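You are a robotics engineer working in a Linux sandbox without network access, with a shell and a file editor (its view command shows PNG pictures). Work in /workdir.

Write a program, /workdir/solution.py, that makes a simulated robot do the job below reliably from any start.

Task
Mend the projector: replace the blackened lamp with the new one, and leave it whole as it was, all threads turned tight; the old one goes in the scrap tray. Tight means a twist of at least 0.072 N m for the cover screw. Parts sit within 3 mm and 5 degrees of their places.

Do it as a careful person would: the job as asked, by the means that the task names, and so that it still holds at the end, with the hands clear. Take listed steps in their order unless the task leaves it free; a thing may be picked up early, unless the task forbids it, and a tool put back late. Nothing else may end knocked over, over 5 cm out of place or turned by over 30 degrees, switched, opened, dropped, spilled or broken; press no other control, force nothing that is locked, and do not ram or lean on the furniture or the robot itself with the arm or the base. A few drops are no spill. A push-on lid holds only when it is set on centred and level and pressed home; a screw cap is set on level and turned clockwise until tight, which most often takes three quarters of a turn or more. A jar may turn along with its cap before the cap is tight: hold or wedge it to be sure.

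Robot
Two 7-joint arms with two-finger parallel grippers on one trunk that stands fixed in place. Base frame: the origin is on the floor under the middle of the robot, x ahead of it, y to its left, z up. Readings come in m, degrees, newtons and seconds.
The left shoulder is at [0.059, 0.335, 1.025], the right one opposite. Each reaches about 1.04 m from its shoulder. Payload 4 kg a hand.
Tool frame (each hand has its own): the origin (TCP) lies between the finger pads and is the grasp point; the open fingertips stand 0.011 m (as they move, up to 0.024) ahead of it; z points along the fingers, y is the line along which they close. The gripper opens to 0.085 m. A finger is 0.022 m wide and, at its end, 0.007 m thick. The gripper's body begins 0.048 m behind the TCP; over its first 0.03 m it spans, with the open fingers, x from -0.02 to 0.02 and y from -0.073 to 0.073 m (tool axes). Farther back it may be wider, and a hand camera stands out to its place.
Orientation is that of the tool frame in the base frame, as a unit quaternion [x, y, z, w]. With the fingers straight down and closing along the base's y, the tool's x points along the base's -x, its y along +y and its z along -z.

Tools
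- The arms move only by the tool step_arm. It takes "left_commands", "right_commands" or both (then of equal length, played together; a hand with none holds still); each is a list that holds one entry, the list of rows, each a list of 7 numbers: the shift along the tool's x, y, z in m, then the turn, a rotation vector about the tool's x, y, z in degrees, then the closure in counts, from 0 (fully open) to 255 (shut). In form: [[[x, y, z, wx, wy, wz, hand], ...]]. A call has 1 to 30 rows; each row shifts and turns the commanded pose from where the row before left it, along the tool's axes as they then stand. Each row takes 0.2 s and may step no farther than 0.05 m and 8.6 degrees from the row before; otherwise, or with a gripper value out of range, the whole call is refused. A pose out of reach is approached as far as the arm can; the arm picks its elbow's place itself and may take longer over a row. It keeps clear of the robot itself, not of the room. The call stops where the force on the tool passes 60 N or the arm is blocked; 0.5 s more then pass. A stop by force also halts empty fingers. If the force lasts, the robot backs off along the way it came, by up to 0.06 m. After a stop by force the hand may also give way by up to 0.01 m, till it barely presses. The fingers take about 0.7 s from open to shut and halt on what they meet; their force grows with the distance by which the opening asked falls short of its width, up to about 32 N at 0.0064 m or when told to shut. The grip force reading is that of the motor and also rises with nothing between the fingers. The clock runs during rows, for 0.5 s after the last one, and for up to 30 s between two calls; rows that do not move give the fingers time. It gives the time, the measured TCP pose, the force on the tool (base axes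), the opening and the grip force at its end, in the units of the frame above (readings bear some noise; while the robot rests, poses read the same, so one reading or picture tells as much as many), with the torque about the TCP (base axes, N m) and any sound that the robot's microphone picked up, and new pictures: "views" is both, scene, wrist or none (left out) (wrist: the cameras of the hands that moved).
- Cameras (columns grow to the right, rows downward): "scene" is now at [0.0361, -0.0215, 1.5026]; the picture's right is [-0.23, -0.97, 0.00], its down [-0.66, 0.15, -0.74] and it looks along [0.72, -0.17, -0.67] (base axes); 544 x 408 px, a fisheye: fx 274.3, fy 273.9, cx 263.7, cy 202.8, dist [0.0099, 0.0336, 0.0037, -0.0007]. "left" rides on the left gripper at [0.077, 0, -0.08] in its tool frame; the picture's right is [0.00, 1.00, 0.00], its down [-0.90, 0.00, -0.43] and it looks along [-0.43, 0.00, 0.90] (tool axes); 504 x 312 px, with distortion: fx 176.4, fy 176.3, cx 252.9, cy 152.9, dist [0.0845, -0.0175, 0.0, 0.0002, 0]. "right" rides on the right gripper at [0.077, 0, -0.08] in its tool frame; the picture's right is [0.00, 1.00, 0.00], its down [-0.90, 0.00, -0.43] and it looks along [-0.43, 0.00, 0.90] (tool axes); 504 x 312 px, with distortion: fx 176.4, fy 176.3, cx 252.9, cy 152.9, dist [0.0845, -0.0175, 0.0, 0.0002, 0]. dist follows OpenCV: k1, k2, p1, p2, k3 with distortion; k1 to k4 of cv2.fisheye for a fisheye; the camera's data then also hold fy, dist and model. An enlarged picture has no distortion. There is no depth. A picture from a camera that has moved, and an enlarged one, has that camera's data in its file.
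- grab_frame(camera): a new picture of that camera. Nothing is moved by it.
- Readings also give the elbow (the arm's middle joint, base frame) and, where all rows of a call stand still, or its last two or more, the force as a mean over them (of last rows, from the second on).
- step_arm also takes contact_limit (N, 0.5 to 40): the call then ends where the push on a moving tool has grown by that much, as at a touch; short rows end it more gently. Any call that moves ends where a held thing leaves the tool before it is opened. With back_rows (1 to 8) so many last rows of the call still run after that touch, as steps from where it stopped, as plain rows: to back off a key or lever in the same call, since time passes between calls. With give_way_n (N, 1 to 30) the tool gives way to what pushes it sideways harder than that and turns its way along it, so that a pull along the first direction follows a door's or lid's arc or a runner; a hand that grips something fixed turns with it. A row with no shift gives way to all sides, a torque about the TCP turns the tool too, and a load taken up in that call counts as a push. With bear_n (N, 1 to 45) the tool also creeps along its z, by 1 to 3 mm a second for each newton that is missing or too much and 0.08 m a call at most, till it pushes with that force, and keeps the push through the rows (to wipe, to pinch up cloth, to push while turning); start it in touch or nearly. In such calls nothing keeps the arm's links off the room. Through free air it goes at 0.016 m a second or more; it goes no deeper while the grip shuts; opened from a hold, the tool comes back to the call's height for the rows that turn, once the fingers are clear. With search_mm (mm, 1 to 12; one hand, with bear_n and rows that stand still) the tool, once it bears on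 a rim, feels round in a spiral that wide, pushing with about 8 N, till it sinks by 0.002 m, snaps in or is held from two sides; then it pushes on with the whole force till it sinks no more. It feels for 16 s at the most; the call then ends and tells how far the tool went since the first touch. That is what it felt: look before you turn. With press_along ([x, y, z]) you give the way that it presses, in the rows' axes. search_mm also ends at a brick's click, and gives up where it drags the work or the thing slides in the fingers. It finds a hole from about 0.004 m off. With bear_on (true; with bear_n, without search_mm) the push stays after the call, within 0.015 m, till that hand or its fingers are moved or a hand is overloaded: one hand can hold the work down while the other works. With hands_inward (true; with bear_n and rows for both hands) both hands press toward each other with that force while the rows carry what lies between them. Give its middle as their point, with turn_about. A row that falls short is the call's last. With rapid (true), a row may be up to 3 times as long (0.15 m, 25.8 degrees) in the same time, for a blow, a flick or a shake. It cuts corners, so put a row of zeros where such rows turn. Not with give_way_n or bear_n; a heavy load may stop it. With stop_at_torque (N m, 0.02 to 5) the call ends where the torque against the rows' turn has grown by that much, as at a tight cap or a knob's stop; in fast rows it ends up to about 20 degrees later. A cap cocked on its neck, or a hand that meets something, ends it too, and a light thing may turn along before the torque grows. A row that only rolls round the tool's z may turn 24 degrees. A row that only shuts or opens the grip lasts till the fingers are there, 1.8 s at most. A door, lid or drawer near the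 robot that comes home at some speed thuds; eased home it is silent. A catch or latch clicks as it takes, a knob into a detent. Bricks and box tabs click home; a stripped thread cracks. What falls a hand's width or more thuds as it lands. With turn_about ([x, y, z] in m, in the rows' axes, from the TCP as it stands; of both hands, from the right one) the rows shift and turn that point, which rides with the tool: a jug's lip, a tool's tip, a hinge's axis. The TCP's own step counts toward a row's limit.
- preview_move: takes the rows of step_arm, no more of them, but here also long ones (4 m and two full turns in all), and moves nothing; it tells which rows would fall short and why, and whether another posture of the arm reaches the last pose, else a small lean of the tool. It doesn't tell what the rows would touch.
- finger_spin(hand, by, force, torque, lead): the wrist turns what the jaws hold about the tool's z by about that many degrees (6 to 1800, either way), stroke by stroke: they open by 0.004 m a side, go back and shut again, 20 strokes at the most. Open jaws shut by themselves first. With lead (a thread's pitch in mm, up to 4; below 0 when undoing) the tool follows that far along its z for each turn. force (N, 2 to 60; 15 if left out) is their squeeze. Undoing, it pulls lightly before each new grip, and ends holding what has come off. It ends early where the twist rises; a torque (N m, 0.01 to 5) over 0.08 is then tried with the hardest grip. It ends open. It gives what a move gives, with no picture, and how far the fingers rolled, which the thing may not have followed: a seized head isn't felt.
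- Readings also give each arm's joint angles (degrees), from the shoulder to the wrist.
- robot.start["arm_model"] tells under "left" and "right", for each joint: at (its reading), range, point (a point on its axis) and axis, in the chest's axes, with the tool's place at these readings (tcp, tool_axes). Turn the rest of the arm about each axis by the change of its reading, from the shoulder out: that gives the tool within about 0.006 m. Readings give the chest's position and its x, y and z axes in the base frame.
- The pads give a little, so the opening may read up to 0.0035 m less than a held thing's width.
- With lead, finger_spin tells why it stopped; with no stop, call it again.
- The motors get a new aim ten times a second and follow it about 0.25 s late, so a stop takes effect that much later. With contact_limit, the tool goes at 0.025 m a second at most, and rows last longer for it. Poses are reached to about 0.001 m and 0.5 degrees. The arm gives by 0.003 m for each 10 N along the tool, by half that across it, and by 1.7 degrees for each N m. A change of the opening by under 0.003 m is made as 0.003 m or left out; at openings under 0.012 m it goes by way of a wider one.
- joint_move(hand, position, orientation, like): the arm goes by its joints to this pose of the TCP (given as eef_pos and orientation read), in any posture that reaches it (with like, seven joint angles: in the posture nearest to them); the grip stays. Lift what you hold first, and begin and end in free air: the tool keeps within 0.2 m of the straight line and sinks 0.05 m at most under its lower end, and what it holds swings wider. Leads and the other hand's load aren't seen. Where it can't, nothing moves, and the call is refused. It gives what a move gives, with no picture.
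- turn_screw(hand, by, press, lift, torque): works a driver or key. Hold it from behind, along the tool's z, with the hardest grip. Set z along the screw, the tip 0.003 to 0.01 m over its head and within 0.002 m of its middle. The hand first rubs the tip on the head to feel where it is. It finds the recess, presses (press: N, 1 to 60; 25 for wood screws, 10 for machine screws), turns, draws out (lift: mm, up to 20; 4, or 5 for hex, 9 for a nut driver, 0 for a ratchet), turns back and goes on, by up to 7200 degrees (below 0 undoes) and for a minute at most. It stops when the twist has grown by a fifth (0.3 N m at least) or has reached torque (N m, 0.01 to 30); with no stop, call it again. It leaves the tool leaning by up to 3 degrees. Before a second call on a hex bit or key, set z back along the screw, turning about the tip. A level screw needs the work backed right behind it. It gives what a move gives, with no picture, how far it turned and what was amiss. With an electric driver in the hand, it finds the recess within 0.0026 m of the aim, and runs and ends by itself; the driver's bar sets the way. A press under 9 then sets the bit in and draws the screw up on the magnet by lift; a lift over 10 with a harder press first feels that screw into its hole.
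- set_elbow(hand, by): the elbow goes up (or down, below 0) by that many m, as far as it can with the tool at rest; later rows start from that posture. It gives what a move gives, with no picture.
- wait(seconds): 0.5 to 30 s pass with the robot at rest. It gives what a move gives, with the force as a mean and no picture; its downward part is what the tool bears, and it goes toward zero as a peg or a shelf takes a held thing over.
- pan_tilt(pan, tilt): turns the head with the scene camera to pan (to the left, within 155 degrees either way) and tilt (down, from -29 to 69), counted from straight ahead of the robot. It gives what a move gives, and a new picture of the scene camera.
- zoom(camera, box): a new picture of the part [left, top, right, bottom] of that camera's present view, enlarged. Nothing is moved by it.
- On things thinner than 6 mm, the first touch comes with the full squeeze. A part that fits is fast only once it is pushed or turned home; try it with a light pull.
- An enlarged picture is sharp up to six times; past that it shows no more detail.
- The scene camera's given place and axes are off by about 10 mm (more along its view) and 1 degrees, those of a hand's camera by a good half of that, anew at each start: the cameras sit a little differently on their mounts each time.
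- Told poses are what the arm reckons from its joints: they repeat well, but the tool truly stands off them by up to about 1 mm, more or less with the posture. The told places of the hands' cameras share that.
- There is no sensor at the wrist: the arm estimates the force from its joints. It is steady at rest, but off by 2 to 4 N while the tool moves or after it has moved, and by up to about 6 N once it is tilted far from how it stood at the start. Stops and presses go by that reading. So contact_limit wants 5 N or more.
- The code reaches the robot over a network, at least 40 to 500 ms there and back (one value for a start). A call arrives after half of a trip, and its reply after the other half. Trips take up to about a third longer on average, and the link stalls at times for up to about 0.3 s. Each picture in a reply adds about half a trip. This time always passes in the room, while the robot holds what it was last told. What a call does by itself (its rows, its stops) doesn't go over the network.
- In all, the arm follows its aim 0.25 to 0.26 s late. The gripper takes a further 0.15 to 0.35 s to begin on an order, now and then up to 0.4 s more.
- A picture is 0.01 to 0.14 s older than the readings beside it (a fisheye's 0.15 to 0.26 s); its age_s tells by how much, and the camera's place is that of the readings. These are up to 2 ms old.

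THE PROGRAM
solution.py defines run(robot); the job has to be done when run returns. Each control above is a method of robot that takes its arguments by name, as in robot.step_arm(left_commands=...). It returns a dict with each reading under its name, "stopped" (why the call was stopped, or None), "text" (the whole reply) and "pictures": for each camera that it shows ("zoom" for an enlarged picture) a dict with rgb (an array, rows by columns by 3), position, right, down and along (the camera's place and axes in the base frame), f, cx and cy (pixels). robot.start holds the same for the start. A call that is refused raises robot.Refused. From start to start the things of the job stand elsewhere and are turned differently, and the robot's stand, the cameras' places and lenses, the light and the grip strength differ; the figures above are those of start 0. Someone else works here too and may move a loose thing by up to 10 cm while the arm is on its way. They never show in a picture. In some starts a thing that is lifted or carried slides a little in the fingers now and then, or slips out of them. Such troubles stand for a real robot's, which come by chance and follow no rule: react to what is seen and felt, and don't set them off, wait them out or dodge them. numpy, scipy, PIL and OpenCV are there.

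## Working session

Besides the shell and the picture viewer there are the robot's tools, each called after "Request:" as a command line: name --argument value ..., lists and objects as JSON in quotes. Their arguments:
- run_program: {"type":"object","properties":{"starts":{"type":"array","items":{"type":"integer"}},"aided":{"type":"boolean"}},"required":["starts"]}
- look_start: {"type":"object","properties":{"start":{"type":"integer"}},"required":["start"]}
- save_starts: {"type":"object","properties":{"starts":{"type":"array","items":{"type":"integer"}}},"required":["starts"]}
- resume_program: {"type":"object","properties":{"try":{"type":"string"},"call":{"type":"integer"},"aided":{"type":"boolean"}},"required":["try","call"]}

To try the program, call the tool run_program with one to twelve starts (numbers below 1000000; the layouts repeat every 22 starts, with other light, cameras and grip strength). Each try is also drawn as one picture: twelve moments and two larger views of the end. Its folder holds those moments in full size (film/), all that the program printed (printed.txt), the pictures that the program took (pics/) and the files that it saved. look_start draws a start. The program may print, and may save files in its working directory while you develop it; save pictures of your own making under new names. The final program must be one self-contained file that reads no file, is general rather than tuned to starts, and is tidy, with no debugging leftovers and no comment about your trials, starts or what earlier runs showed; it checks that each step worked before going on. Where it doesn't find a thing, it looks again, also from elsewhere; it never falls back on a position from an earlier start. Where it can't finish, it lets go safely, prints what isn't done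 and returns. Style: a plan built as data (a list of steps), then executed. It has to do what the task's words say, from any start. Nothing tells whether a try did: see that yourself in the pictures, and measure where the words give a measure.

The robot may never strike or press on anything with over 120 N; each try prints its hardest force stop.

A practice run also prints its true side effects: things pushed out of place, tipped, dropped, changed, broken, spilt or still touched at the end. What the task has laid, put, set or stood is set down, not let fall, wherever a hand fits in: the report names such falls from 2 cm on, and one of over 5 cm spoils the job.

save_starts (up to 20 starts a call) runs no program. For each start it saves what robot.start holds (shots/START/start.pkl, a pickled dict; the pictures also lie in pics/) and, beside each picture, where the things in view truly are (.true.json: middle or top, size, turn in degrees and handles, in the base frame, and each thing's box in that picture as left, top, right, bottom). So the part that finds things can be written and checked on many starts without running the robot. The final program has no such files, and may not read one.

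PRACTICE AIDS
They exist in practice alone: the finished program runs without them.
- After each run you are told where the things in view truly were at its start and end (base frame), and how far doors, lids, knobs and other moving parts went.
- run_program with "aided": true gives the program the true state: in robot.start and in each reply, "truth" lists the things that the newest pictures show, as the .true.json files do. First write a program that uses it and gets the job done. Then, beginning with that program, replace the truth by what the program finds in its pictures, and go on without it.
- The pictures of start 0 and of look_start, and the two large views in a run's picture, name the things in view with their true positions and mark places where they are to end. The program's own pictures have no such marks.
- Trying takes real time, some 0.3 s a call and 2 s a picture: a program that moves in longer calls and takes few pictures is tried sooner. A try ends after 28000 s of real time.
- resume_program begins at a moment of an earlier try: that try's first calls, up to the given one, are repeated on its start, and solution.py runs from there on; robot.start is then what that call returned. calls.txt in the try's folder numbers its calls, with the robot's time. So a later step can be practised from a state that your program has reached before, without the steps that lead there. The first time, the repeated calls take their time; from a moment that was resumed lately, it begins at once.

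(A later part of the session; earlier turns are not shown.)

```bash
cd /workdir && cat src/20_vision* src/30_arm*
```

```text
# ---------------------------------------------------------------------------------------------------- vision

Match = namedtuple("Match", "pose score")
FAINT_EDGE = 0.012  # a slope of brightness, per pixel, that grain alone can give


class View:
    """An undistorted picture, with the poses of its camera and of the hand that took it."""

    def __init__(self, picture, hand, mount):
        self.hand, self.camera = hand, hand @ mount
        self.eye, self.axes = self.camera[:3, 3], self.camera[:3, :3]
        self.f, self.centre = picture["f"], complex(picture["cx"], picture["cy"])
        self.rgb = picture["rgb"].astype(np.float32) / max(picture["rgb"].mean(), 1)
        self.slopes, self.in_the_way = {}, []

    def project(self, points):
        """Pixels as complex numbers: column + 1j * row."""
        local = (np.asarray(points) - self.eye) @ self.axes
        return self.f * (local[..., 0] + 1j * local[..., 1]) / np.maximum(local[..., 2], MM) + self.centre

    def ray(self, pixel):
        offset = (pixel - self.centre) / self.f
        return unit(self.axes @ [offset.real, offset.imag, 1])

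    def shows(self, pixels, margin=0):
        rows, columns = self.rgb.shape[:2]
        return ((pixels.real >= margin) & (pixels.real <= columns - 1 - margin)
                & (pixels.imag >= margin) & (pixels.imag <= rows - 1 - margin))

    def scale(self, point):
        """Pixels per metre at that point."""
        return self.f / max((point - self.eye) @ self.axes[:, 2], MM)

    def slope(self, tint, blur):
        """The way and steepness in which a tint falls off; for tint None, any change, with its angle doubled."""
        if (tint, blur) not in self.slopes:
            image = cv2.GaussianBlur(self.rgb if tint is None else self.rgb @ np.float32(tint), (0, 0), blur)
            fall = -(cv2.Sobel(image, -1, 1, 0) + 1j * cv2.Sobel(image, -1, 0, 1)) / 8
            if tint is None:
                square = (fall ** 2).mean(axis=2)
                fall = square / np.sqrt(np.abs(square) + 1e-12)
            self.slopes[tint, blur] = fall.astype(np.complex64)
        return self.slopes[tint, blur]

    def edges(self, tint, blur):
        """The slope, with all clear edges made equally steep."""
        if (tint, -blur) not in self.slopes:
            fall = self.slope(tint, blur)
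            self.slopes[tint, -blur] = fall / np.hypot(np.abs(fall), np.float32(FAINT_EDGE / blur))
        return self.slopes[tint, -blur]


def best(matches):
    return max(matches, key=lambda match: match.score, default=Match(None, -1))


def ranked(matches):
    return sorted(matches, key=lambda match: -match.score)


def pick_up_pixels(image, pixels):
    return map_coordinates(image, [pixels.imag, pixels.real], order=1)


def outline(view, shapes, pose, spacing):
    """For each tint: points along the visible outline of its shapes, with their pixels and outward normals."""
    tints, points, normals = [], [], []
    for shape in shapes:
        if shape.tint is HIDES:
            continue
        corners = view.project(apply(pose, shape.points))
        hull = cv2.convexHull(np.float32([corners.real, corners.imag]).T.copy(), returnPoints=False)[:, 0]
        loop = np.array([0, 1]) if len(corners) == 2 else np.append(hull, hull[0])
        run = np.append(0, np.cumsum(np.abs(np.diff(corners[loop]))))
        area = abs(np.sum(corners[loop[:-1]].conj() * corners[loop[1:]]).imag) / 2
        if len(corners) > 2 and not shape.solid and area < 1.7 * run[-1]:
            continue  # a patch too thin to be made out
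        count = int(np.clip(run[-1] / spacing, 3, 80))
        at = np.interp((np.arange(count) + 0.5) * run[-1] / count, run, np.arange(len(loop)))
        side = np.minimum(at.astype(int), len(loop) - 2)
        a, b, share = loop[side], loop[side + 1], (at - side)[:, None]
        tints += [shape.tint] * count
        points.append(apply(pose, shape.points[a] * (1 - share) + shape.points[b] * share))
        normals.append(-1j * np.exp(1j * np.angle(corners[b] - corners[a])))
    if not tints:
        return []
    points, normals = np.vstack(points), np.concatenate(normals)
    seen = in_sight(view.eye, points, [*view.in_the_way, (shapes, pose)])
    groups = {tint: seen & [tint == other for other in tints] for tint in dict.fromkeys(tints)}
    return [(tint, points[group], view.project(points[group]), normals[group])
            for tint, group in groups.items() if group.any()]


def agreement(slope, normals, tint):
    return (slope * np.conj(normals if tint else normals ** 2)).real


def score(view, shapes, pose):
    """How well the picture's edges run along the outline: 0 by chance, 1 at best."""
    votes = [agreement(pick_up_pixels(view.edges(tint, 1.2), pixels), normals, tint)[view.shows(pixels, 2)]
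             for tint, _, pixels, normals in outline(view, shapes, pose, 3)]
    votes = np.concatenate(votes + [[]])
    return float(votes.sum() / max(len(votes), 25))


def slide(view, shapes, pose, reach, blur, normal=Z):
    """The best match that is found by shifting the pose up to reach, in a plane with that normal."""
    middle = apply(pose, middle_of(shapes))
    span = int(reach * view.scale(middle)) + 2
    rows, columns = view.rgb.shape[:2]
    votes, count = np.zeros((2 * span + 1, 2 * span + 1), np.float32), 0
    for tint, _, pixels, normals in outline(view, shapes, pose, 2.5 * blur):
        edges = view.edges(tint, blur)
        count += len(pixels)
        for pixel, weight in zip(np.round(pixels), np.conj(normals if tint else normals ** 2).astype(np.complex64)):
            top, left = int(pixel.imag) - span, int(pixel.real) - span
            r0, r1, c0, c1 = max(top, 0), min(top + 2 * span + 1, rows), max(left, 0), min(left + 2 * span + 1, columns)
            if r0 < r1 and c0 < c1:
                votes[r0 - top:r1 - top, c0 - left:c1 - left] += (edges[r0:r1, c0:c1] * weight).real
    row, column = np.unravel_index(votes.argmax(), votes.shape)
    ray = view.ray(view.project(middle) + complex(column - span, row - span))
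    moved = view.eye + ray * ((middle - view.eye) @ normal) / (ray @ normal)
    return Match(shifted(pose, moved - middle), float(votes.max()) / max(count, 15))


def fit(views, shapes, pose, slack, reaches=(6, 4, 3, 2, 1.5), pivot=None):
    """Draw the outline onto the nearest edges, looking for them less far in each round."""
    moved = np.zeros(6)
    for reach in reaches:
        about = apply(pose, middle_of(shapes)) if pivot is None else pivot
        steps = np.arange(-reach - 0.5, reach + 0.6, 0.5)
        levers, gaps = [np.zeros((0, 6))], [np.zeros(0)]
        for view in views:
            for tint, points, pixels, normals in outline(view, shapes, pose, 4):
                line = pixels[:, None] + steps * normals[:, None]
                steep = agreement(pick_up_pixels(view.slope(tint, 1.2), line), normals[:, None], tint)
                peak = steep[:, 1:-1].argmax(axis=1) + 1
                before, best, after = (steep[np.arange(len(peak)), peak + k] for k in (-1, 0, 1))
                gap = steps[peak] + 0.25 * (before - after) / np.minimum(before - 2 * best + after, -1e-9)
                good = (best > FAINT_EDGE) & (best >= np.maximum(before, after)) & view.shows(pixels, reach + 2)
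                offset = (pixels - view.centre) / view.f
                push = np.stack([normals.real, normals.imag, -(offset * np.conj(normals)).real], axis=1) @ view.axes.T
                push *= (view.f / np.maximum((points - view.eye) @ view.axes[:, 2], MM))[:, None]
                levers.append(np.hstack([push, np.cross(points - about, push)])[good] @ slack)
                gaps.append(gap[good])
        levers, gaps, step = np.vstack(levers), np.concatenate(gaps), np.zeros(6)
        for _ in range(5):
            weights = 1 / (1 + (3 * (gaps - levers @ step) / reach) ** 2)
            step = np.linalg.solve((levers.T * weights) @ levers + np.eye(6), (levers.T * weights) @ gaps - moved)
        moved += step
        shift, spin = np.split(slack @ step, 2)
        pose = shifted(turned_about(pose, about, np.degrees(spin)), shift)
    return Match(pose, float(np.mean([score(view, shapes, pose) for view in views])))


def locate(view, shapes, guesses, reach, slack):
    """The best match within reach of one of the guesses, the likeliest first; slack gives a pose's freedom."""
    blur = float(np.clip(round(1.5 * MM * view.scale(guesses[0][:3, 3])), 1, 3))
    rough = ranked(slide(view, shapes, guess, reach, blur) for guess in guesses)
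    return best(fit([view], shapes, pose, slack(pose)) for pose in [guesses[0]] + [match.pose for match in rough[:3]])


def spots_round(centre, radius, spacing):
    ticks = spacing * np.arange(-int(radius / spacing), int(radius / spacing) + 1)
    return centre + np.dstack([*np.meshgrid(ticks, ticks), np.zeros((len(ticks),) * 2)])


def sightings(views, part, centre, radius):
    """Rough matches for a part that rests within radius of a spot, best first.  The last view is the widest."""
    spacing, found = max(0.5 * part.radius, 0.07), []
    for spot in spots_round(centre, radius + spacing / 2, spacing).reshape(-1, 3):
        poses = part.poses_at(spot)
        middle = apply(poses[0], part.middle)
        margins = [(part.radius + spacing / 2) * view.scale(middle) for view in views[:-1]] + [0]
        view = next((v for v, margin in zip(views, margins) if v.shows(v.project(middle), margin)), None)
        if view and distance(spot, centre) < radius + spacing / 2 and part.share_in_sight(
                poses[0], view.eye, view.in_the_way) > 0.3:
            blur = float(np.clip(round(0.06 * part.radius * view.scale(middle)), 1, 3))
            hidden, view.in_the_way = view.in_the_way, []
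            found += [(view, match) for match in ranked(slide(view, part.shapes, pose, 0.6 * spacing, blur)
                                                        for pose in poses)[:2]]
            view.in_the_way = hidden
    found.sort(key=lambda pair: -pair[1].score)
    distinct = []
    for match in ranked(fit([view], part.shapes, m.pose, part.slack(m.pose), (8, 6, 4, 3, 2)) for view, m in found[:12]):
        if all(distance(match.pose[:3, 3], other.pose[:3, 3]) > 0.012 for other in distinct):
            distinct.append(match)
    return distinct


# ---------------------------------------------------------------------------------------------------- the arms

UPPER_ARM, FOREARM, WRIST_TO_TCP, LONGEST_REACH = 0.4207, 0.3144, 0.3095, 0.727
EASY_JOINTS = [-25, 20, -15, 80, 5, 80, 150]
CAMERA_MOUNT = frame((0.077, 0, -0.08)) @ turn(-25.5 * Y) @ turn(90 * Z)
FULL_OPENING, OPENING_PER_COUNT = 0.0853, 0.0003345
HAND = [block((-20, 20), (-73, 73), (-110, -48)), block((-48, 48), (-48, 48), (-310, -78)),
        block((48, 97), (-20, 20), (-170, -62))]

Posture = namedtuple("Posture", "reach lean bend twist")


def fingertips_ahead(opening):
    """How far the fingertips stand ahead of the TCP: they swing forward as they close."""
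    return np.sqrt(0.05715 ** 2 - (opening / 2 - 0.0062) ** 2) - 0.0331


@lru_cache
def fingers(opening):
    inner, tip = opening / 2 / MM, fingertips_ahead(opening) / MM
    return [shape for side in (-1, 1) for shape in (
        block((-11, 11), (side * inner, side * (inner + 8)), (tip - 21, tip)),
        block((-11, 11), (side * inner, side * (inner + 14)), (tip - 39, tip - 21)),
        block((-15, 15), (side * inner, side * (inner + 28)), (-48, tip - 39)))]


def roll_between(start, goal):
    swung = turn(swing_between(start[:3, 2], goal[:3, 2])) @ start
    return turn_of(inverse(swung) @ goal)[2]


def line(start, goal, step, full_turns=0):
    """Poses along the straight way to the goal; the hand rolls the shortest way, and so many full turns more."""
    swing, roll = swing_between(start[:3, 2], goal[:3, 2]), roll_between(start, goal) + 360 * full_turns
    way = goal[:3, 3] - start[:3, 3]
    count = 1 + int(max(np.linalg.norm(way) / step, np.hypot(np.linalg.norm(swing), roll) / 8))
    return [shifted(turned_about(start, start[:3, 3], share * swing), share * way) @ turn(share * roll * Z)
            for share in np.arange(1, count + 1) / count]


def arc(start, point, angle, step):
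    """Poses along a turn about the vertical through a point."""
    count = 1 + int(abs(angle) / step)
    return [turned_about(start, point, angle * share * Z) for share in np.arange(1, count + 1) / count]


class Arm:
    def __init__(self, robot, name, side):
        self.robot, self.name, self.side = robot, name, side
        self.shoulder = np.array([0.059, 0.335 * side, 1.025])
        self.lens, self.mount = robot.start["pictures"][name], CAMERA_MOUNT
        self.closure = 0
        self.held = self.grip = None  # the part in the fingers, and its pose in the tool frame
        self.read(robot.start)

    def read(self, reply):
        axes = Rotation.from_quat(reply[self.name + "_orientation"]).as_matrix()
        self.pose = frame(reply[self.name + "_eef_pos"], axes)
        self.opening = reply[self.name + "_gripper_width"]
        self.joints = reply[self.name + "_joint angles"]
        self.twist = -self.side * self.joints[6]

    # What it can reach.

    def bearing_to(self, point):
        return bearing(point - self.shoulder)

    def posture(self, pose):
        """With the elbow up: how far the wrist is from the shoulder, how the upper arm leans, and the wrist's angles."""
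        span = pose[:3, 3] - WRIST_TO_TCP * pose[:3, 2] - self.shoulder
        reach = np.linalg.norm(span)
        along = (FOREARM ** 2 - UPPER_ARM ** 2 + reach ** 2) / (2 * reach)
        up = unit(Z - span * span[2] / reach ** 2)
        forearm = along * span / reach - np.sqrt(max(FOREARM ** 2 - along ** 2, 0)) * up
        hinge = np.cross(forearm, pose[:3, 2]) @ pose[:3, :3]
        return Posture(reach, angle_between(span, Z) - angle_between(span, span - forearm),
                       angle_between(forearm, pose[:3, 2]), np.degrees(np.arctan2(hinge[0], -hinge[1])))

    def strain(self, pose):
        """How near the pose is to the arm's limits: 0 is at ease, and infinity is beyond them."""
        reach, lean, bend, twist = self.posture(pose)
        shares = [(reach - 0.67) / (LONGEST_REACH - 0.67), (0.4 - reach) / 0.1, (22 - lean) / 14, (bend - 100) / 12,
                  (40 - bend) / 25, (abs(twist) - 110) / 50]
        return np.inf if max(shares) > 1 else float(np.sum(np.maximum(shares, 0) ** 2))

    def is_tangled(self):
        """Whether the shoulder or the wrist has bent over to its other side."""
        return min(self.joints[1], self.joints[5]) < 0

    def untangle(self):
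        self.read(self.robot.joint_move(hand=self.name, position=self.pose[:3, 3].tolist(), like=EASY_JOINTS,
                                        orientation=Rotation.from_matrix(self.pose[:3, :3]).as_quat().tolist()))

    def drawn_in(self, pose):
        """The pose, brought towards the shoulder as far as is needed to reach it."""
        inward = unit((self.shoulder - pose[:3, 3]) * [1, 1, 0])
        for _ in range(100):
            if self.posture(pose).reach < LONGEST_REACH:
                break
            pose = shifted(pose, 3 * MM * inward)
        return pose

    def can_follow(self, poses):
        reply = self.robot.preview_move(**{self.name + "_commands": [self.rows(poses)]})
        return "short" not in reply["text"]

    # Moving.

    def rows(self, poses):
        rows, last = [], self.pose
        for pose in poses:
            change = inverse(last) @ pose
            shift, spin = change[:3, 3].round(4), turn_of(change).round(1)
            rows.append([*shift.tolist(), *spin.tolist(), self.closure])
            last = last @ frame(shift) @ turn(spin)
        return rows

    def still(self):
        return [[0] * 6 + [self.closure]]

    def play(self, rows, **options):
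        """Run the rows, and tell whether the arm was stopped on the way."""
        for first in range(0, len(rows), 30):
            reply = self.robot.step_arm(**{self.name + "_commands": [rows[first:first + 30]]}, **options)
            self.read(reply)
            if self.held and self.opening < self.held.hold.width - 0.008:
                lost, self.held = self.held, None
                raise Trouble(f"the {lost.name} slipped out of the fingers")
            if reply["stopped"]:
                return True
        return False

    def is_at(self, goal, within, degrees):
        return is_near(self.pose, goal, within, degrees)

    def move(self, goal, full_turns=0):
        self.play(self.rows(line(self.pose, goal, 0.035, full_turns)) + self.still())
        if not self.is_at(goal, 0.006, 2):
            self.play(self.rows(line(self.pose, goal, 0.02)) + self.still())
        if not self.is_at(goal, 0.02, 6):
            raise Trouble(f"the {self.name} arm did not get where it should")

    def settle(self, goal):
        """Take out what is left of the error at the end of a move."""
        for _ in range(4):
            if self.is_at(goal, 0.4 * MM, 0.3):
                return
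            self.play(self.rows(line(self.pose, goal, 0.01)) + self.still(), contact_limit=12)

    def roll_to(self, pose, way):
        """Roll the hand that way about its own axis, till it is turned like the pose."""
        angle = way * ((way * roll_between(self.pose, pose) + 10) % 360 - 10)
        count = 1 + int(abs(angle) / 23)
        self.play([[0, 0, 0, 0, 0, round(angle / count, 2), self.closure]] * count)

    def feel_to(self, goal, step=0.005, limit=10):
        """Go slowly towards the goal, and tell whether something was touched."""
        return self.play(self.rows(line(self.pose, goal, step)), contact_limit=limit)

    def touch_down(self, depth, limit=6):
        return self.feel_to(shifted(self.pose, -depth * Z), MM, limit)

    def pressing(self, force):
        """The options that keep a downward push on the tool through a call."""
        return {"bear_n": force, "press_along": (-Z @ self.pose[:3, :3]).tolist()}

    def travel(self, goal, height):
        """Go up to the height, across and down, turning the wrist the way round that its stops allow."""
        def above(pose):
            return self.drawn_in(shifted(pose, max(height - pose[2, 3], 0) * Z))

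        def full_turns():
            return round((self.twist - self.posture(above(goal)).twist - roll_between(self.pose, goal)) / 360)

        if full_turns() or not self.is_at(goal, 0.03, 20):
            if self.pose[2, 3] < height - 0.01:
                self.move(above(self.pose))
            self.move(above(goal), full_turns())
        if not self.is_at(goal, 0.003, 1):
            self.move(goal)

    def open_to(self, opening):
        closure = int(np.clip((FULL_OPENING - opening) / OPENING_PER_COUNT, 0, 255))
        if closure != self.closure:
            self.closure = closure
            self.play(self.still())

    # Seeing.

    def picture(self, left=0, top=0, width=504):
        box = [round(left), round(top), round(left + width), min(round(top + width * 312 / 504), 312)]
        picture = self.robot.zoom(camera=self.name, box=box)["pictures"]["zoom"]
        told = Rotation.from_matrix(np.stack([picture["right"], picture["down"], picture["along"]], axis=1))
        view = View(picture, frame(self.pose[:3, 3], told.as_matrix() @ CAMERA_MOUNT[:3, :3].T), self.mount)
        view.in_the_way = [(fingers(round(self.opening, 3)), view.hand)]
        return view

    def look(self, point, radius):
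        """An enlarged picture of what lies within radius of the point."""
        x, y, depth = apply(inverse(self.pose @ self.mount), point)
        depth = max(depth, 0.02)
        offset, (k1, k2) = complex(x, y) / depth, self.lens["dist"][:2]
        square = min(abs(offset), 1.5) ** 2
        pixel = complex(self.lens["cx"], self.lens["cy"]) + self.lens["f"] * offset * (1 + k1 * square + k2 * square ** 2)
        height = np.clip(2.2 * self.lens["f"] * radius / depth, 52, 312)
        width = height * 504 / 312
        return self.picture(np.clip(pixel.real - width / 2, 0, 504 - width),
                            np.clip(pixel.imag - height / 2, 0, 312 - height), width)

    def calibrate(self):
        """Find how the camera really sits on the hand, from where it sees the open fingers."""
        self.open_to(FULL_OPENING)
        whole, *close = self.picture(), self.picture(20, 150, 252), self.picture(232, 150, 252)
        for view in [whole, *close]:
            view.in_the_way = []
        hand, along, slack = whole.hand, whole.axes[:, 2], freedom((4, 4, 4), (0.5, 0.5, 0.5))
        match = best(slide(whole, FINGER_RIMS, shifted(hand, depth * along), 0.014, 2, along)
                     for depth in np.linspace(-0.016, 0.016, 9))
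        match = fit([whole], FINGER_RIMS, match.pose, slack, (8, 5, 3), whole.eye)
        match = fit(close, FINGER_RIMS + FINGER_SEAMS, match.pose, slack, pivot=whole.eye)
        if match.score < 0.7:
            raise Trouble(f"the {self.name} camera does not show its fingers clearly")
        self.mount = inverse(match.pose) @ whole.camera
```

```bash
cd /workdir && cat src/40_bench*
```

```text
# ---------------------------------------------------------------------------------------------------- the bench

FAIR_MATCH, CLEAR_MATCH, SURE_MATCH = 0.45, 0.6, 0.85
HOVER = 0.085  # a grip begins and ends this far over its place
SPARE_OPENING, PAD_DEPTH, ROOMY = 0.016, 0.012, 0.02
ALL_ROUND, HALF_ROUND = range(0, 360, 15), range(-90, 90, 10)
UPRIGHT_LEANS = (0, 5, -5, 10, -10, 15, -15, 20, -20, 25, -25)

Option = namedtuple("Option", "cost arm pose")


def cheapest(options, trouble):
    option = min(options, key=lambda option: option.cost, default=Option(np.inf, None, None))
    if option.cost == np.inf:
        raise Trouble(trouble)
    return option


def clearance(boxes, obstacles):
    """The least gap between two sets of boxes, up to ROOMY."""
    apart = np.maximum(boxes.min(axis=1)[:, None] - obstacles.max(axis=1), obstacles.min(axis=1) - boxes.max(axis=1)[:, None])
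    return min([ROOMY] + [gap_between(boxes[i], obstacles[k]) for i, k in np.argwhere(apart.max(axis=2) < ROOMY)])


def grasps(part):
    """The poses of a hand that holds the part where it rests, each with a cost."""
    hold, pose = part.hold, part.pose
    if is_upright(pose):
        headings, leans = yaw_of(pose) + np.array(ALL_ROUND if part.is_round(pose) else (0, 180)), UPRIGHT_LEANS
    else:
        headings, leans = bearing(pose[:3, 2]) + np.array(hold.headings), hold.leans
    floor = min(apply(pose, shape.points)[:, 2].min() for shape in part.shapes) + hold.floor_gap
    for (rank, lean), heading in product(enumerate(leans), headings):
        hand = pointing(heading, lean, 180)
        along = hand[:3, 2]
        tips = apply(pose, hold.height * Z) + PAD_DEPTH * along
        tips += along * max(floor + 0.011 * abs(hand[2, 0]) - tips[2], 0) / along[2]
        yield 0.4 * rank, shifted(hand, tips - fingertips_ahead(hold.width) * along)


class Bench:
    """Keeps track of where the things are, looks for them and carries them about."""

    def __init__(self, robot):
        self.arms = [Arm(robot, "left", 1), Arm(robot, "right", -1)]
        self.at_work = None
        self.table = 0.75  # a usual height, till the projector has been seen
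        standing = [resting(0.004, [0])]
        standing_or_lying = standing + [resting(0.014, range(0, 360, 20), 90)]
        lamp_hold = Hold(0.0247, 0.036, 0.003, (180, 0), (45, 40, 50, 35, 30, 25, 20, 10, 0))
        self.projector = Part("projector", PROJECTOR, [resting(DECK_HEIGHT, ALL_ROUND)])
        self.leaflet = Part("leaflet", LEAFLET, [resting(0.137, ALL_ROUND, -60)])
        self.tray = Part("scrap tray", TRAY, [resting(0, HALF_ROUND)])
        self.driver = Part("screwdriver", DRIVER, [resting(0.0155, ALL_ROUND, 83.5)],
                           Hold(0.035, 0.0735, 0.0065, (180,), (25, 20, 30, 15, 10, 5, 0)))
        self.new_lamp = Part("new lamp", [*LAMP_ENDS, lathe(BULB, LIGHT)], standing_or_lying, lamp_hold)
        self.old_lamp = Part("blackened lamp", [*LAMP_ENDS, lathe(BULB, DARK)], standing_or_lying, lamp_hold)
        self.shield = Part("heat shield", SHIELD, standing, Hold(0.039, 0.056, 0.003, (), ()))
        self.cover = Part("cover", COVER, [resting(0.009, HALF_ROUND)], Hold(0.054, 0.054, 0.003, (), ()))
        self.parts = [self.projector, self.leaflet, self.tray, self.driver, self.new_lamp, self.old_lamp, self.shield,
                      self.cover]
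        self.fitted = [self.old_lamp, self.shield, self.cover]

    # Going about.

    def rest(self, arm):
        arm.travel(shifted(pointing(35 * arm.side), (0.5, 0.46 * arm.side, self.table + 0.31)), self.table + 0.25)
        if arm.is_tangled():
            arm.untangle()

    def go(self, arm, pose):
        """One arm works at a time: the other one first goes out of its way."""
        if self.at_work not in (None, arm):
            self.rest(self.at_work)
        if arm.is_tangled():
            self.rest(arm)
        self.at_work = arm
        arm.travel(pose, self.table + 0.25)

    def recover(self):
        """After a mishap: open an empty hand and lift it straight up, clear of everything."""
        for arm in self.arms:
            if not arm.held:
                arm.open_to(min(arm.opening + SPARE_OPENING, FULL_OPENING))
            if arm.pose[2, 3] < self.table + 0.24:
                arm.feel_to(shifted(arm.pose, 0.03 * Z), limit=20)
                arm.move(arm.drawn_in(shifted(arm.pose, (self.table + 0.25 - arm.pose[2, 3]) * Z)))
            if not arm.held:
                arm.open_to(FULL_OPENING)

    def usable_arms(self):
        return [arm for arm in self.arms if arm.held] or self.arms

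    def obstacles(self, *but):
        return np.reshape([box for part in self.parts if part.pose is not None and part not in but
                           for box in part.boxes(part.pose)], (-1, 8, 3))

    def effort(self, arm, pose, opening, obstacles, rise=HOVER):
        """What it costs to bring the hand down to the pose: infinity where that is out of reach or too tight."""
        strain = arm.strain(pose) + arm.strain(shifted(pose, rise * Z))
        if strain == np.inf:
            return np.inf
        boxes = apply(pose, [shape.box for shape in HAND + fingers(opening)])
        gap = clearance(boxes, obstacles)
        return strain + 3 * (1 - gap / ROOMY) if gap > 0.003 and boxes[..., 2].min() > self.table else np.inf

    # Finding things.

    def note(self, part, pose):
        part.pose = pose
        if part is self.projector:
            self.table = pose[2, 3] - DECK_HEIGHT
            for inner in self.fitted:
                inner.pose = pose

    def what_hides(self, part):
        but = [part, self.tray, *(self.fitted if part is self.projector else [])]
        return [(other.shapes, other.pose) for other in self.parts if other.pose is not None and other not in but]

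    def add_what_hides(self, view, arm, part):
        view.in_the_way = view.in_the_way[:1] + self.what_hides(part)
        if arm.held not in (None, part):
            view.in_the_way.append((arm.held.shapes, view.hand @ arm.grip))

    def viewpoint(self, part, pose, point, away, slants):
        """The easiest hand pose for a clear look at a point of the part, from that far and at one of the slants."""
        obstacles, hiding, options = self.obstacles(), self.what_hides(part), []
        for arm, heading, slant in product(self.usable_arms(), ALL_ROUND, slants):
            eye, hand = point - away * pointing(heading, slant)[:3, 2], pointing(heading, slant + 10, 180)
            hand = shifted(hand, eye - apply(hand, arm.mount[:3, 3]))
            cost = self.effort(arm, hand, FULL_OPENING, obstacles, 0) + slants.index(slant)
            if cost < np.inf:
                cost += 2 * distance(arm.pose[:3, 3], eye) + abs(arm.posture(hand).twist - arm.twist) / 180
                options.append(Option(cost + 6 * (1 - part.share_in_sight(pose, eye, hiding)), arm, hand))
        return cheapest(options, f"no hand can look at the {part.name}")

    def examine(self, arm, part, guess):
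        """Match the part in an enlarged picture of where it is thought to be."""
        marks, middle, radius = part.shapes, apply(guess, part.middle), part.radius
        if part is self.projector:
            marks = DECK + [shape for inner in self.fitted for shape in inner.shapes]
            middle, radius = apply(guess, 0.04 * Z), 0.06
        view = arm.look(middle, radius + 0.012)
        self.add_what_hides(view, arm, part)
        guesses = [turned_about(guess, middle, angle * Z) for angle in ([0] if part.is_round(guess) else [0, -7, 7])]
        if len(part.stances) > 1:
            guesses += part.poses_at([*middle[:2], self.table])
        return locate(view, marks, guesses, 0.02, part.slack)

    def candidates(self, arm, part, views, centre, radius):
        """What looks like the part in the views, and still does so when enlarged; best first."""
        for view in views:
            self.add_what_hides(view, arm, part)
        found = []
        for rough in sightings(views, part, np.array([*centre[:2], self.table]), radius)[:3]:
            if best(found).score < SURE_MATCH and rough.score > 0.25:
                found.append(self.examine(arm, part, rough.pose))
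        return [match for match in ranked(found) if match.score > FAIR_MATCH]

    def verify(self, part, matches):
        """Go close to each of the matches, till one of them proves to be the part."""
        for match in matches:
            try:
                option = self.viewpoint(part, match.pose, apply(match.pose, part.middle), 0.22 + 2 * part.radius, (30, 45, 15))
            except Trouble:
                continue
            self.go(option.arm, option.pose)
            match = self.examine(option.arm, part, match.pose)
            if match.score > CLEAR_MATCH:
                self.note(part, match.pose)
                return True
        return False

    def lookouts(self, arm):
        """Poses from which the arm's camera overlooks the table: first from the front, then from above."""
        poses = [shifted(pointing(10 * arm.side, 17), (0.53, 0.2 * arm.side, self.table + 0.32))]
        for heading in arm.side * np.array([-25, 10, 40]):
            over = apply(turn(heading * Z), 0.58 * X) + [*arm.shoulder[:2], self.table + 0.35]
            poses.append(shifted(pointing(heading, 25, 180), over))
        return poses

    def search(self, *parts):
        """Look for the parts from one lookout after the other.  The leaflet only matters if it is in view."""
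        missing = list(parts)
        tour = [Option(0.4 * (rank > 0), arm, pose) for arm in self.usable_arms() for rank, pose in enumerate(self.lookouts(arm))]
        while any(part is not self.leaflet for part in missing):
            if not tour:
                raise Trouble("found no " + " and no ".join(part.name for part in missing))
            centre = 0.65 * X if self.projector.pose is None else self.projector.centre
            tour.sort(key=lambda stop: stop.cost + distance(stop.pose[:2, 3], centre[:2]))
            _, arm, pose = tour.pop(0)
            self.go(arm, pose)
            views = [arm.picture(left, top, 300) for top, left in product((0, 126), (0, 204))] + [arm.picture()]
            doubtful = {}
            for part in list(missing):
                if part is self.projector:
                    matches = self.candidates(arm, part, views[-1:], centre, 0.7)
                else:
                    matches = [] if self.projector in missing else self.candidates(arm, part, views, self.projector.centre, 0.5)
                if best(matches).score > SURE_MATCH:
                    self.note(part, matches[0].pose)
                    missing.remove(part)
                elif part is not self.leaflet:
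                    doubtful[part] = matches
            for part, matches in doubtful.items():
                if self.verify(part, [match for match in matches if match.score > CLEAR_MATCH or len(tour) < 7]):
                    missing.remove(part)

    def confirm(self, arm, part):
        """Make sure of where the part is: someone may have moved it."""
        match = self.examine(arm, part, part.pose)
        if match.score > CLEAR_MATCH:
            self.note(part, match.pose)
        elif not self.verify(part, self.candidates(arm, part, [arm.picture()], part.centre, 0.14) + [match]):
            self.search(part)

    def approach(self, thing, plan, lookout):
        """Go and look at the thing from the lookout for the planned option; plan anew if it is elsewhere."""
        for _ in range(4):
            option, expected = plan(), thing.pose
            self.go(option.arm, lookout(option))
            looked_from = option.arm.pose
            self.confirm(option.arm, thing)
            if is_near(expected, thing.pose, 0.012, 10) and option.arm.is_at(looked_from, 0.01, 3):
                return option.arm, thing.pose @ inverse(expected) @ option.pose
        raise Trouble(f"the {thing.name} is not where it was seen")

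    def free_spots(self, part):
        """Places near the projector where the table or the board is bare and has room for the part, best first."""
        cell, centre = 0.005, np.array([*self.projector.centre[:2], self.table])
        spots = spots_round(centre, 0.5, cell)
        room, merit = np.zeros(spots.shape[:2]), np.zeros(spots.shape[:2])
        others = [other for other in self.parts if other.pose is not None and other not in [part, self.leaflet]]
        for arm in self.arms:
            reach = np.linalg.norm((spots - arm.shoulder)[..., :2], axis=2)
            if distance(arm.shoulder[:2], (part.centre if part.pose is not None else arm.pose[:3, 3])[:2]) > 0.87 or any(
                    other.held for other in self.arms if other is not arm):
                continue
            self.go(arm, self.lookouts(arm)[0])
            view = arm.picture()
            pixels, image = view.project(spots), cv2.GaussianBlur(view.rgb, (0, 0), 1)
            colours = np.log(0.02 + np.dstack([pick_up_pixels(image[..., channel], pixels) for channel in range(3)]))
            for thing in (self.projector, self.driver):
                if thing.pose is None:
                    continue
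                away = np.linalg.norm((spots - thing.centre)[..., :2], axis=2) - thing.radius
                ring = view.shows(pixels, 3) & (away > 0) & (away < thing.radius)
                if ring.any():
                    difference = colours - np.median(colours[ring], axis=0)
                    bare = view.shows(pixels, 3) & (np.ptp(difference, axis=2) < 0.16) & (abs(difference[..., 1]) < 0.35)
                    room = np.maximum(room, cell * cv2.distanceTransform(np.uint8(bare), cv2.DIST_L2, 5))
            merit += (reach > 0.42) & (reach < 0.7)
        apart = np.min([np.linalg.norm((spots - other.centre)[..., :2], axis=2) - other.radius for other in others], axis=0)
        needed = part.radius + 0.005 if part is self.cover else 0.045
        merit = np.where((merit > 0) & (np.minimum(room, apart) > needed), np.minimum(room, needed + 0.03)
                         + 0.5 * np.minimum(apart, 0.14) - 0.1 * np.linalg.norm(spots - centre, axis=2), -np.inf)
        found = []
        while len(found) < 12 and merit.max() > -np.inf:
            found.append(spots.reshape(-1, 3)[merit.argmax()])
            merit[np.linalg.norm(spots - found[-1], axis=2) < 0.06] = -np.inf
        return found

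    # Carrying things.  A place is a pose of the part, relative to an anchor, or in the base frame without one.

    def choose_place(self, arm, part, grip, anchor, places):
        base, obstacles = np.eye(4) if anchor is None else anchor.pose, self.obstacles(part, self.tray)
        options = [Option(self.effort(arm, base @ place @ inverse(grip), part.hold.width + SPARE_OPENING, obstacles)
                          + rank / len(places), arm, base @ place) for rank, place in enumerate(places)]
        return min(options, key=lambda option: option.cost, default=Option(np.inf, arm, None))

    def choose_grasp(self, part, anchor, places):
        obstacles, opening = self.obstacles(part), part.hold.width + SPARE_OPENING
        options, whole = [Option(cost + self.effort(arm, pose, opening, obstacles), arm, pose)
                          for cost, pose in grasps(part) for arm in self.arms], []
        for option in sorted(options, key=lambda option: option.cost):
            if option.cost >= min([np.inf] + [other.cost for other in whole]) or len(whole) > 20:
                break
            onward = self.choose_place(option.arm, part, inverse(option.pose) @ part.pose, anchor, places).cost
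            if onward < np.inf:
                whole.append(option._replace(cost=option.cost + onward))
        return cheapest(whole, f"no hand can take the {part.name} to its place")

    def take(self, part, anchor, places):
        """Pick the part up, with a grip that suits one of the places, and return the arm."""
        for arm in self.arms:
            if arm.held is part:
                return arm
            arm.open_to(FULL_OPENING)
        arm, grasp = self.approach(self.projector if part in self.fitted else part,
                                   lambda: self.choose_grasp(part, anchor, places),
                                   lambda option: shifted(option.pose, HOVER * Z))
        arm.open_to(part.hold.width + SPARE_OPENING)
        arm.move(shifted(grasp, 0.05 * Z))
        if arm.feel_to(shifted(grasp, 0.004 * Z)):
            raise Trouble(f"something is in the way of the fingers at the {part.name}")
        arm.settle(grasp)
        arm.open_to(0)
        if not -0.005 < arm.opening - part.hold.width < 0.004:
            raise Trouble(f"the fingers did not get the {part.name}")
        arm.held, arm.grip = part, inverse(arm.pose) @ part.pose
        if arm.feel_to(shifted(arm.pose, 0.025 * Z), 0.003, 14):
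            arm.feel_to(grasp)
            arm.held = None
            raise Trouble(f"the {part.name} is still held fast")
        self.fitted = [inner for inner in self.fitted if inner is not part]
        part.origin = part.pose
        part.pose = None
        arm.move(shifted(grasp, HOVER * Z))
        return arm

    def check_grip(self, arm):
        """Measure how the part sits in the fingers: it may have slid or swung between them."""
        part, pads = arm.held, (fingertips_ahead(arm.opening) - PAD_DEPTH) * Z
        view = arm.look(apply(arm.pose @ arm.grip, part.middle), 1.1 * part.radius)
        slack = freedom((2, 1, 2), (1, 3, 2), view.hand[:3, :3])
        guesses = [view.hand @ shifted(turned_about(arm.grip, pads, swing * Y), (across, 0, along))
                   for swing, across, along in product(range(-20, 21, 4), (-0.004, 0, 0.004), (-0.004, 0, 0.004, 0.008))]
        rough = ranked(Match(guess, score(view, part.shapes, guess)) for guess in guesses)
        match = best(fit([view], part.shapes, pose, slack, (14, 10, 6, 4, 3, 2, 1.5))
                     for pose in [view.hand @ arm.grip] + [match.pose for match in rough[:4]])
        if match.score > 0.4:
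            arm.grip = inverse(view.hand) @ match.pose

    def put(self, arm, anchor, places):
        """Set the held part down on the best of the places, let go and look whether it is there."""
        part = arm.held

        def plan():
            return cheapest([self.choose_place(arm, part, arm.grip, anchor, places)], f"no place for the {part.name}")

        def hand_at(place, lift):
            return shifted(place @ inverse(arm.grip), lift * Z)

        def beside(option):
            hand = hand_at(option.pose, HOVER + 0.01)
            return arm.drawn_in(shifted(hand, -1.2 * part.hold.width * unit(hand[:3, 0] * [1, 1, 0])))

        if anchor is None:
            place = plan().pose
            self.go(arm, hand_at(place, HOVER))
        else:
            place = self.approach(anchor, plan, beside)[1]
        self.check_grip(arm)
        arm.move(hand_at(place, HOVER))
        if not arm.feel_to(hand_at(place, 0.022)):
            arm.settle(hand_at(place, 0.018))
            arm.touch_down(0.028)
        if anchor is self.projector:
            self.push_home(arm, hand_at(place, 0))
        elif abs(arm.pose[2, 3] - hand_at(place, 0)[2, 3]) > 0.009:
            raise Trouble(f"the {part.name} does not rest on the table")
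        part.pose, arm.held = arm.pose @ arm.grip, None
        arm.open_to(part.hold.width + SPARE_OPENING)
        arm.feel_to(shifted(arm.pose, 0.04 * Z))
        arm.move(hand_at(place, HOVER))
        arm.open_to(FULL_OPENING)
        if anchor is self.projector:
            self.fitted.append(part)
            self.confirm(arm, self.projector)
        else:
            part.pose = shifted(place, (part.pose - place)[2, 3] * Z)
            self.confirm(arm, part)

    def push_home(self, arm, home):
        """Feel the held part into its seat, if it stands on the rim, and press it down."""
        if 0.002 < arm.pose[2, 3] - home[2, 3] < 0.018:
            arm.play(arm.still() * 3, search_mm=4, **arm.pressing(10))
        else:
            arm.play(arm.still() * 4, **arm.pressing(10))
        if arm.pose[2, 3] - home[2, 3] > 0.002:
            raise Trouble(f"the {arm.held.name} does not go into its seat")

    def carry(self, part, anchor, places):
        self.put(self.take(part, anchor, places), anchor, places)
```

```bash
cd /workdir && cat src/50_job* src/60_plan*
```

```text
# ---------------------------------------------------------------------------------------------------- the job

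LOOSEN, TIGHTEN = 1, -1  # the way a screw turns, seen from above
BIT_OFFSET = -9  # from a screw's slots to the heading of a hand whose driver fits them
ENOUGH_TURN = 24  # with the driver: this frees a tight screw, and takes a snug one well past the twist asked for
STROKE = 270


class Screw:
    def __init__(self, post):
        self.hole = np.array([*np.multiply(post, MM), COVER_TOP])  # in the projector's frame
        self.slots = None  # their bearing in that frame, when last seen
        self.driven = 0  # how far the driver has turned it since the fingers last did
        self.seated = None  # how far its head is felt over the cover when it is screwed in


class Job(Bench):
    def __init__(self, robot):
        super().__init__(robot)
        self.screws = [Screw(post) for post in POSTS]
        self.driver_home = None

    def hole_of(self, screw):
        return apply(self.projector.pose, screw.hole)

    # The steps of the plan.

    def get_ready(self):
        for arm in self.arms:
            self.rest(arm)
            arm.calibrate()

    def survey(self):
        self.search(self.projector)
        self.search(self.leaflet, self.tray, self.driver, self.new_lamp)

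    def free_the_driver(self):
        """If the new lamp stands too close to the screwdriver for the fingers, move it away."""
        if not self.can_carry(self.driver, None, [self.driver.pose]):
            self.bring_nearer(self.new_lamp)

    def set_aside(self, name):
        part = getattr(self, name)
        yaw = yaw_of(self.projector.pose)
        self.carry(part, None, [frame(spot) @ turn((yaw + extra) * Z) @ part.stances[0].pose
                                for spot in self.free_spots(part) for extra in (0, 30, -30, 60, -60)])

    def scrap_old_lamp(self):
        self.carry(self.old_lamp, self.tray, [frame((x, 0, 0.004)) @ turn(yaw * Z)
                                              for x in (0, 0.025, -0.025) for yaw in ALL_ROUND])

    def fit_lamp(self):
        lamp, seats = self.new_lamp, [turn(yaw * Z) for yaw in ALL_ROUND]
        for _ in range(3):
            if lamp.pose is None or is_upright(lamp.pose) and self.can_carry(lamp, self.projector, seats):
                return self.carry(lamp, self.projector, seats)
            self.bring_nearer(lamp)
        raise Trouble("the new lamp cannot be stood up within reach")

    def refit(self, name):
        self.carry(getattr(self, name), self.projector, [np.eye(4)])

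    def drive_screws(self, way):
        """Turn both screws with the driver, till their slots are seen to have gone round far enough."""
        for attempt in range(5):
            self.put_driver_back()
            for screw in self.screws:
                if way * screw.driven < ENOUGH_TURN:
                    before, screw.slots = screw.slots, self.slots_of(screw)
                    if before is not None:
                        screw.driven += way * (wrapped(way * (screw.slots - before) - 30, 90) + 30)
            to_do = [screw for screw in self.screws if way * screw.driven < ENOUGH_TURN]
            if not to_do:
                return
            if attempt == 4:
                raise Trouble("the driver does not turn the screws")
            arm = self.take(self.driver, None, [self.driver.pose])
            if self.driver_home is None:
                self.driver_home = self.driver.origin
            for screw in to_do:
                self.drive(arm, screw, way, attempt)

    def undo_screw(self, number):
        screw = self.screws[number]
        for strokes in (7, 4, 4):
            if self.spin(screw, LOOSEN, [STROKE] * strokes) > 0.002:
                return
        raise Trouble("the screw does not come up")

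    def run_screw_in(self, number):
        """Spin the screw in, till it is down and the fingers slip on it."""
        screw = self.screws[number]
        for strokes in (8, 4, 4):
            if self.spin(screw, TIGHTEN, [STROKE] * strokes) < 0.0008:
                before = self.slots_of(screw)
                self.spin(screw, TIGHTEN, [225])
                if abs(wrapped(self.slots_of(screw) - before, 90)) < 12:
                    return
        raise Trouble("the screw does not go down")

    def withdraw(self):
        for arm in self.arms:
            self.rest(arm)

    # The lamp.

    def can_carry(self, part, anchor, places):
        try:
            return bool(self.choose_grasp(part, anchor, places))
        except Trouble:
            return False

    def bring_nearer(self, lamp):
        """Stand the lamp on a free spot; if no grip allows that, lay it there so that the next grip will."""
        spots = self.free_spots(lamp)
        standing, lying = (stance.pose for stance in lamp.stances)
        places = [frame(spot) @ turn(yaw * Z) @ standing for spot in spots for yaw in range(0, 360, 30)]
        if not self.can_carry(lamp, None, places):
            arm = min(self.arms, key=lambda arm: distance(arm.shoulder, lamp.centre))
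            places = [frame(spot) @ turn((arm.bearing_to(spot) + 180 + extra) * Z) @ shifted(lying, -0.03 * X)
                      for spot in spots for extra in (0, 20, -20)]
        self.carry(lamp, None, places)

    # The screws.

    def slots_of(self, screw):
        """Look straight down into the screw's head, and return the bearing of its slots."""
        def plan():
            return self.viewpoint(self.projector, self.projector.pose, self.hole_of(screw), 0.155, (0,))

        arm = self.approach(self.projector, plan, lambda option: option.pose)[0]
        head = self.projector.pose @ frame(screw.hole + HEAD_HEIGHT * Z)
        match = locate(arm.look(head[:3, 3], 0.01), CROSS, [head @ turn(angle * Z) for angle in range(0, 90, 6)],
                       0.002, lambda pose: freedom((1, 1, 0), (0, 0, 4)))
        if match.score < 0.3:
            raise Trouble("the slots of the screw cannot be made out")
        return yaw_of(inverse(head) @ match.pose)

    def spin(self, screw, way, strokes):
        """Turn the screw with the fingertips, and return how far its head then stands over its seat."""
        def plan():
            hole, options = self.hole_of(screw), []
            for arm, tilt in product(self.arms, range(12)):
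                hand = pointing(arm.bearing_to(hole), tilt, 180)
                hand = shifted(hand, hole - fingertips_ahead(0) * hand[:3, 2])
                options.append(Option(arm.strain(hand) + arm.strain(shifted(hand, 0.012 * Z)) + 5 * tilt, arm, hand))
            return cheapest(options, "no hand reaches the screw")

        def feel(pose):
            """The height at which the shut fingertips touch something near the pose."""
            arm.open_to(0)
            arm.move(shifted(pose, 0.013 * Z))
            if not arm.touch_down(0.018):
                raise Trouble("the cover is not where it was seen")
            height = arm.pose[2, 3]
            arm.move(shifted(pose, 0.013 * Z))
            return height

        for arm in self.arms:
            arm.open_to(FULL_OPENING)
        arm, hand = self.approach(self.projector, plan, lambda option: option.arm.drawn_in(shifted(option.pose, 0.035 * Z)))
        top = feel(shifted(hand, 0.021 * unit(apply(self.projector.pose, COVER_TOP * Z) - self.hole_of(screw))))
        arm.move(shifted(hand, 0.013 * Z))
        if screw.seated is None:
            screw.seated = feel(hand) - top
        screw.slots, screw.driven = None, 0
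        lean = np.hypot(*hand[:2, 2])
        grasp = shifted(hand, (top - hand[2, 3] + 0.0009 + 0.009 * lean) * Z) @ turn(way * STROKE / 2 * Z)
        arm.open_to(0.019)
        arm.roll_to(grasp, way)
        arm.feel_to(shifted(grasp, MM * Z), 0.002)
        arm.settle(grasp)
        for angle in strokes:
            arm.open_to(0)
            if arm.opening > 0.003:
                arm.roll_to(grasp @ turn(-way * angle * Z), -way)
            lost_hold = arm.opening < 0.003
            arm.open_to(0.019)
            arm.roll_to(grasp, way)
            if lost_hold:
                break
        arm.move(shifted(grasp, 0.012 * Z))
        arm.roll_to(hand, -way)
        height = feel(hand) - top - screw.seated
        arm.move(arm.drawn_in(shifted(hand, 0.035 * Z)))
        arm.open_to(FULL_OPENING)
        return height

    def drive(self, arm, screw, way, attempt):
        """Set the upright driver into the screw, and swing the hand round it."""
        def stood(lift, heading):
            hand = pointing(heading, 68)
            hand = turn(swing_between(hand[:3, :3] @ arm.grip[:3, 2], Z)) @ hand
            return shifted(hand, self.hole_of(screw) + (HEAD_HEIGHT + lift) * Z - apply(hand, arm.grip[:3, 3]))

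        def entry():
            return arm.bearing_to(self.hole_of(screw)) - 60 * arm.side

        def short_of_cover(option):
            middle = apply(self.projector.pose, COVER_TOP * Z) + apply(turn(entry() * Z), (-0.08, 0, 0.045))
            return shifted(option.pose, middle - self.hole_of(screw))

        self.approach(self.projector, lambda: Option(0, arm, stood(0.03, entry())), short_of_cover)
        arm.move(stood(0.02, entry()))
        hole, aligned = self.hole_of(screw), yaw_of(self.projector.pose) + screw.slots + BIT_OFFSET - way * 4
        for stroke, quarter in product((55, 42, 30), (0, 1, -1)):
            middle = entry() + 25 * arm.side
            start = middle + wrapped(aligned + way * stroke / 2 - middle, 90) - way * stroke / 2 + 90 * quarter * arm.side
            there = arc(arm.pose, hole, start - entry(), 20)
            ends = [entry() - start, entry() - start - way * stroke]
            if all(-35 < -arm.side * end < 125 for end in ends) and arm.can_follow(there + arc(stood(0, start), hole, way * (stroke + 3), 15)):
                break
        else:
            raise Trouble("the arm cannot swing the driver round the screw")
        arm.play(arm.rows(arc(arm.pose, hole, start - entry(), 6)))
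        try:
            self.check_grip(arm)
            arm.move(stood(0.008, start))
            arm.settle(stood(0.004, start))
            arm.touch_down(0.01, 5)
            tip = apply(arm.pose, arm.grip[:3, 3])
            arm.play(arm.still() * 2 + arm.rows(arc(arm.pose, tip, way * stroke, 2.5)), **arm.pressing(6))
            arm.play(arm.rows(arc(arm.pose, tip, -way * 5, 2.5)))
        finally:
            arm.feel_to(shifted(arm.pose, 0.012 * Z), 0.002, 30)
            arm.move(shifted(arm.pose, 0.02 * Z))
            arm.play(arm.rows(arc(arm.pose, hole, wrapped(entry() - bearing(arm.pose[:3, 2])), 6)))

    def put_driver_back(self):
        for arm in self.arms:
            if arm.held is self.driver:
                self.put(arm, None, [self.driver_home])
                self.driver_home = None


# ---------------------------------------------------------------------------------------------------- the plan

Step = namedtuple("Step", "task action arguments")
ATTEMPTS = 4

PLAN = [
    Step("set up the hand cameras", Job.get_ready, ()),
    Step("find the projector, the scrap tray, the screwdriver and the new lamp", Job.survey, ()),
    Step("make room round the screwdriver", Job.free_the_driver, ()),
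    Step("break the cover screws loose", Job.drive_screws, (LOOSEN,)),
    Step("undo the first screw", Job.undo_screw, (0,)),
    Step("undo the second screw", Job.undo_screw, (1,)),
    Step("take the cover off", Job.set_aside, ("cover",)),
    Step("take the heat shield off", Job.set_aside, ("shield",)),
    Step("put the blackened lamp in the scrap tray", Job.scrap_old_lamp, ()),
    Step("fit the new lamp", Job.fit_lamp, ()),
    Step("put the heat shield back", Job.refit, ("shield",)),
    Step("put the cover back", Job.refit, ("cover",)),
    Step("run the first screw in", Job.run_screw_in, (0,)),
    Step("run the second screw in", Job.run_screw_in, (1,)),
    Step("tighten the cover screws", Job.drive_screws, (TIGHTEN,)),
    Step("take the hands clear", Job.withdraw, ()),
]


def perform(job, step, refused):
    """Carry the step out, beginning it anew after a mishap.  Returns what went wrong last, or None."""
    trouble = None
    for _ in range(ATTEMPTS):
        try:
            if trouble:
                job.recover()
            return step.action(job, *step.arguments)
        except (Trouble, refused) as mishap:
            trouble = mishap
    return trouble


def run(robot):
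    job = Job(robot)
    for number, step in enumerate(PLAN):
        trouble = perform(job, step, robot.Refused)
        if trouble:
            print(f"Could not {step.task}: {trouble}.")
            return
    print("The projector is mended.")
```

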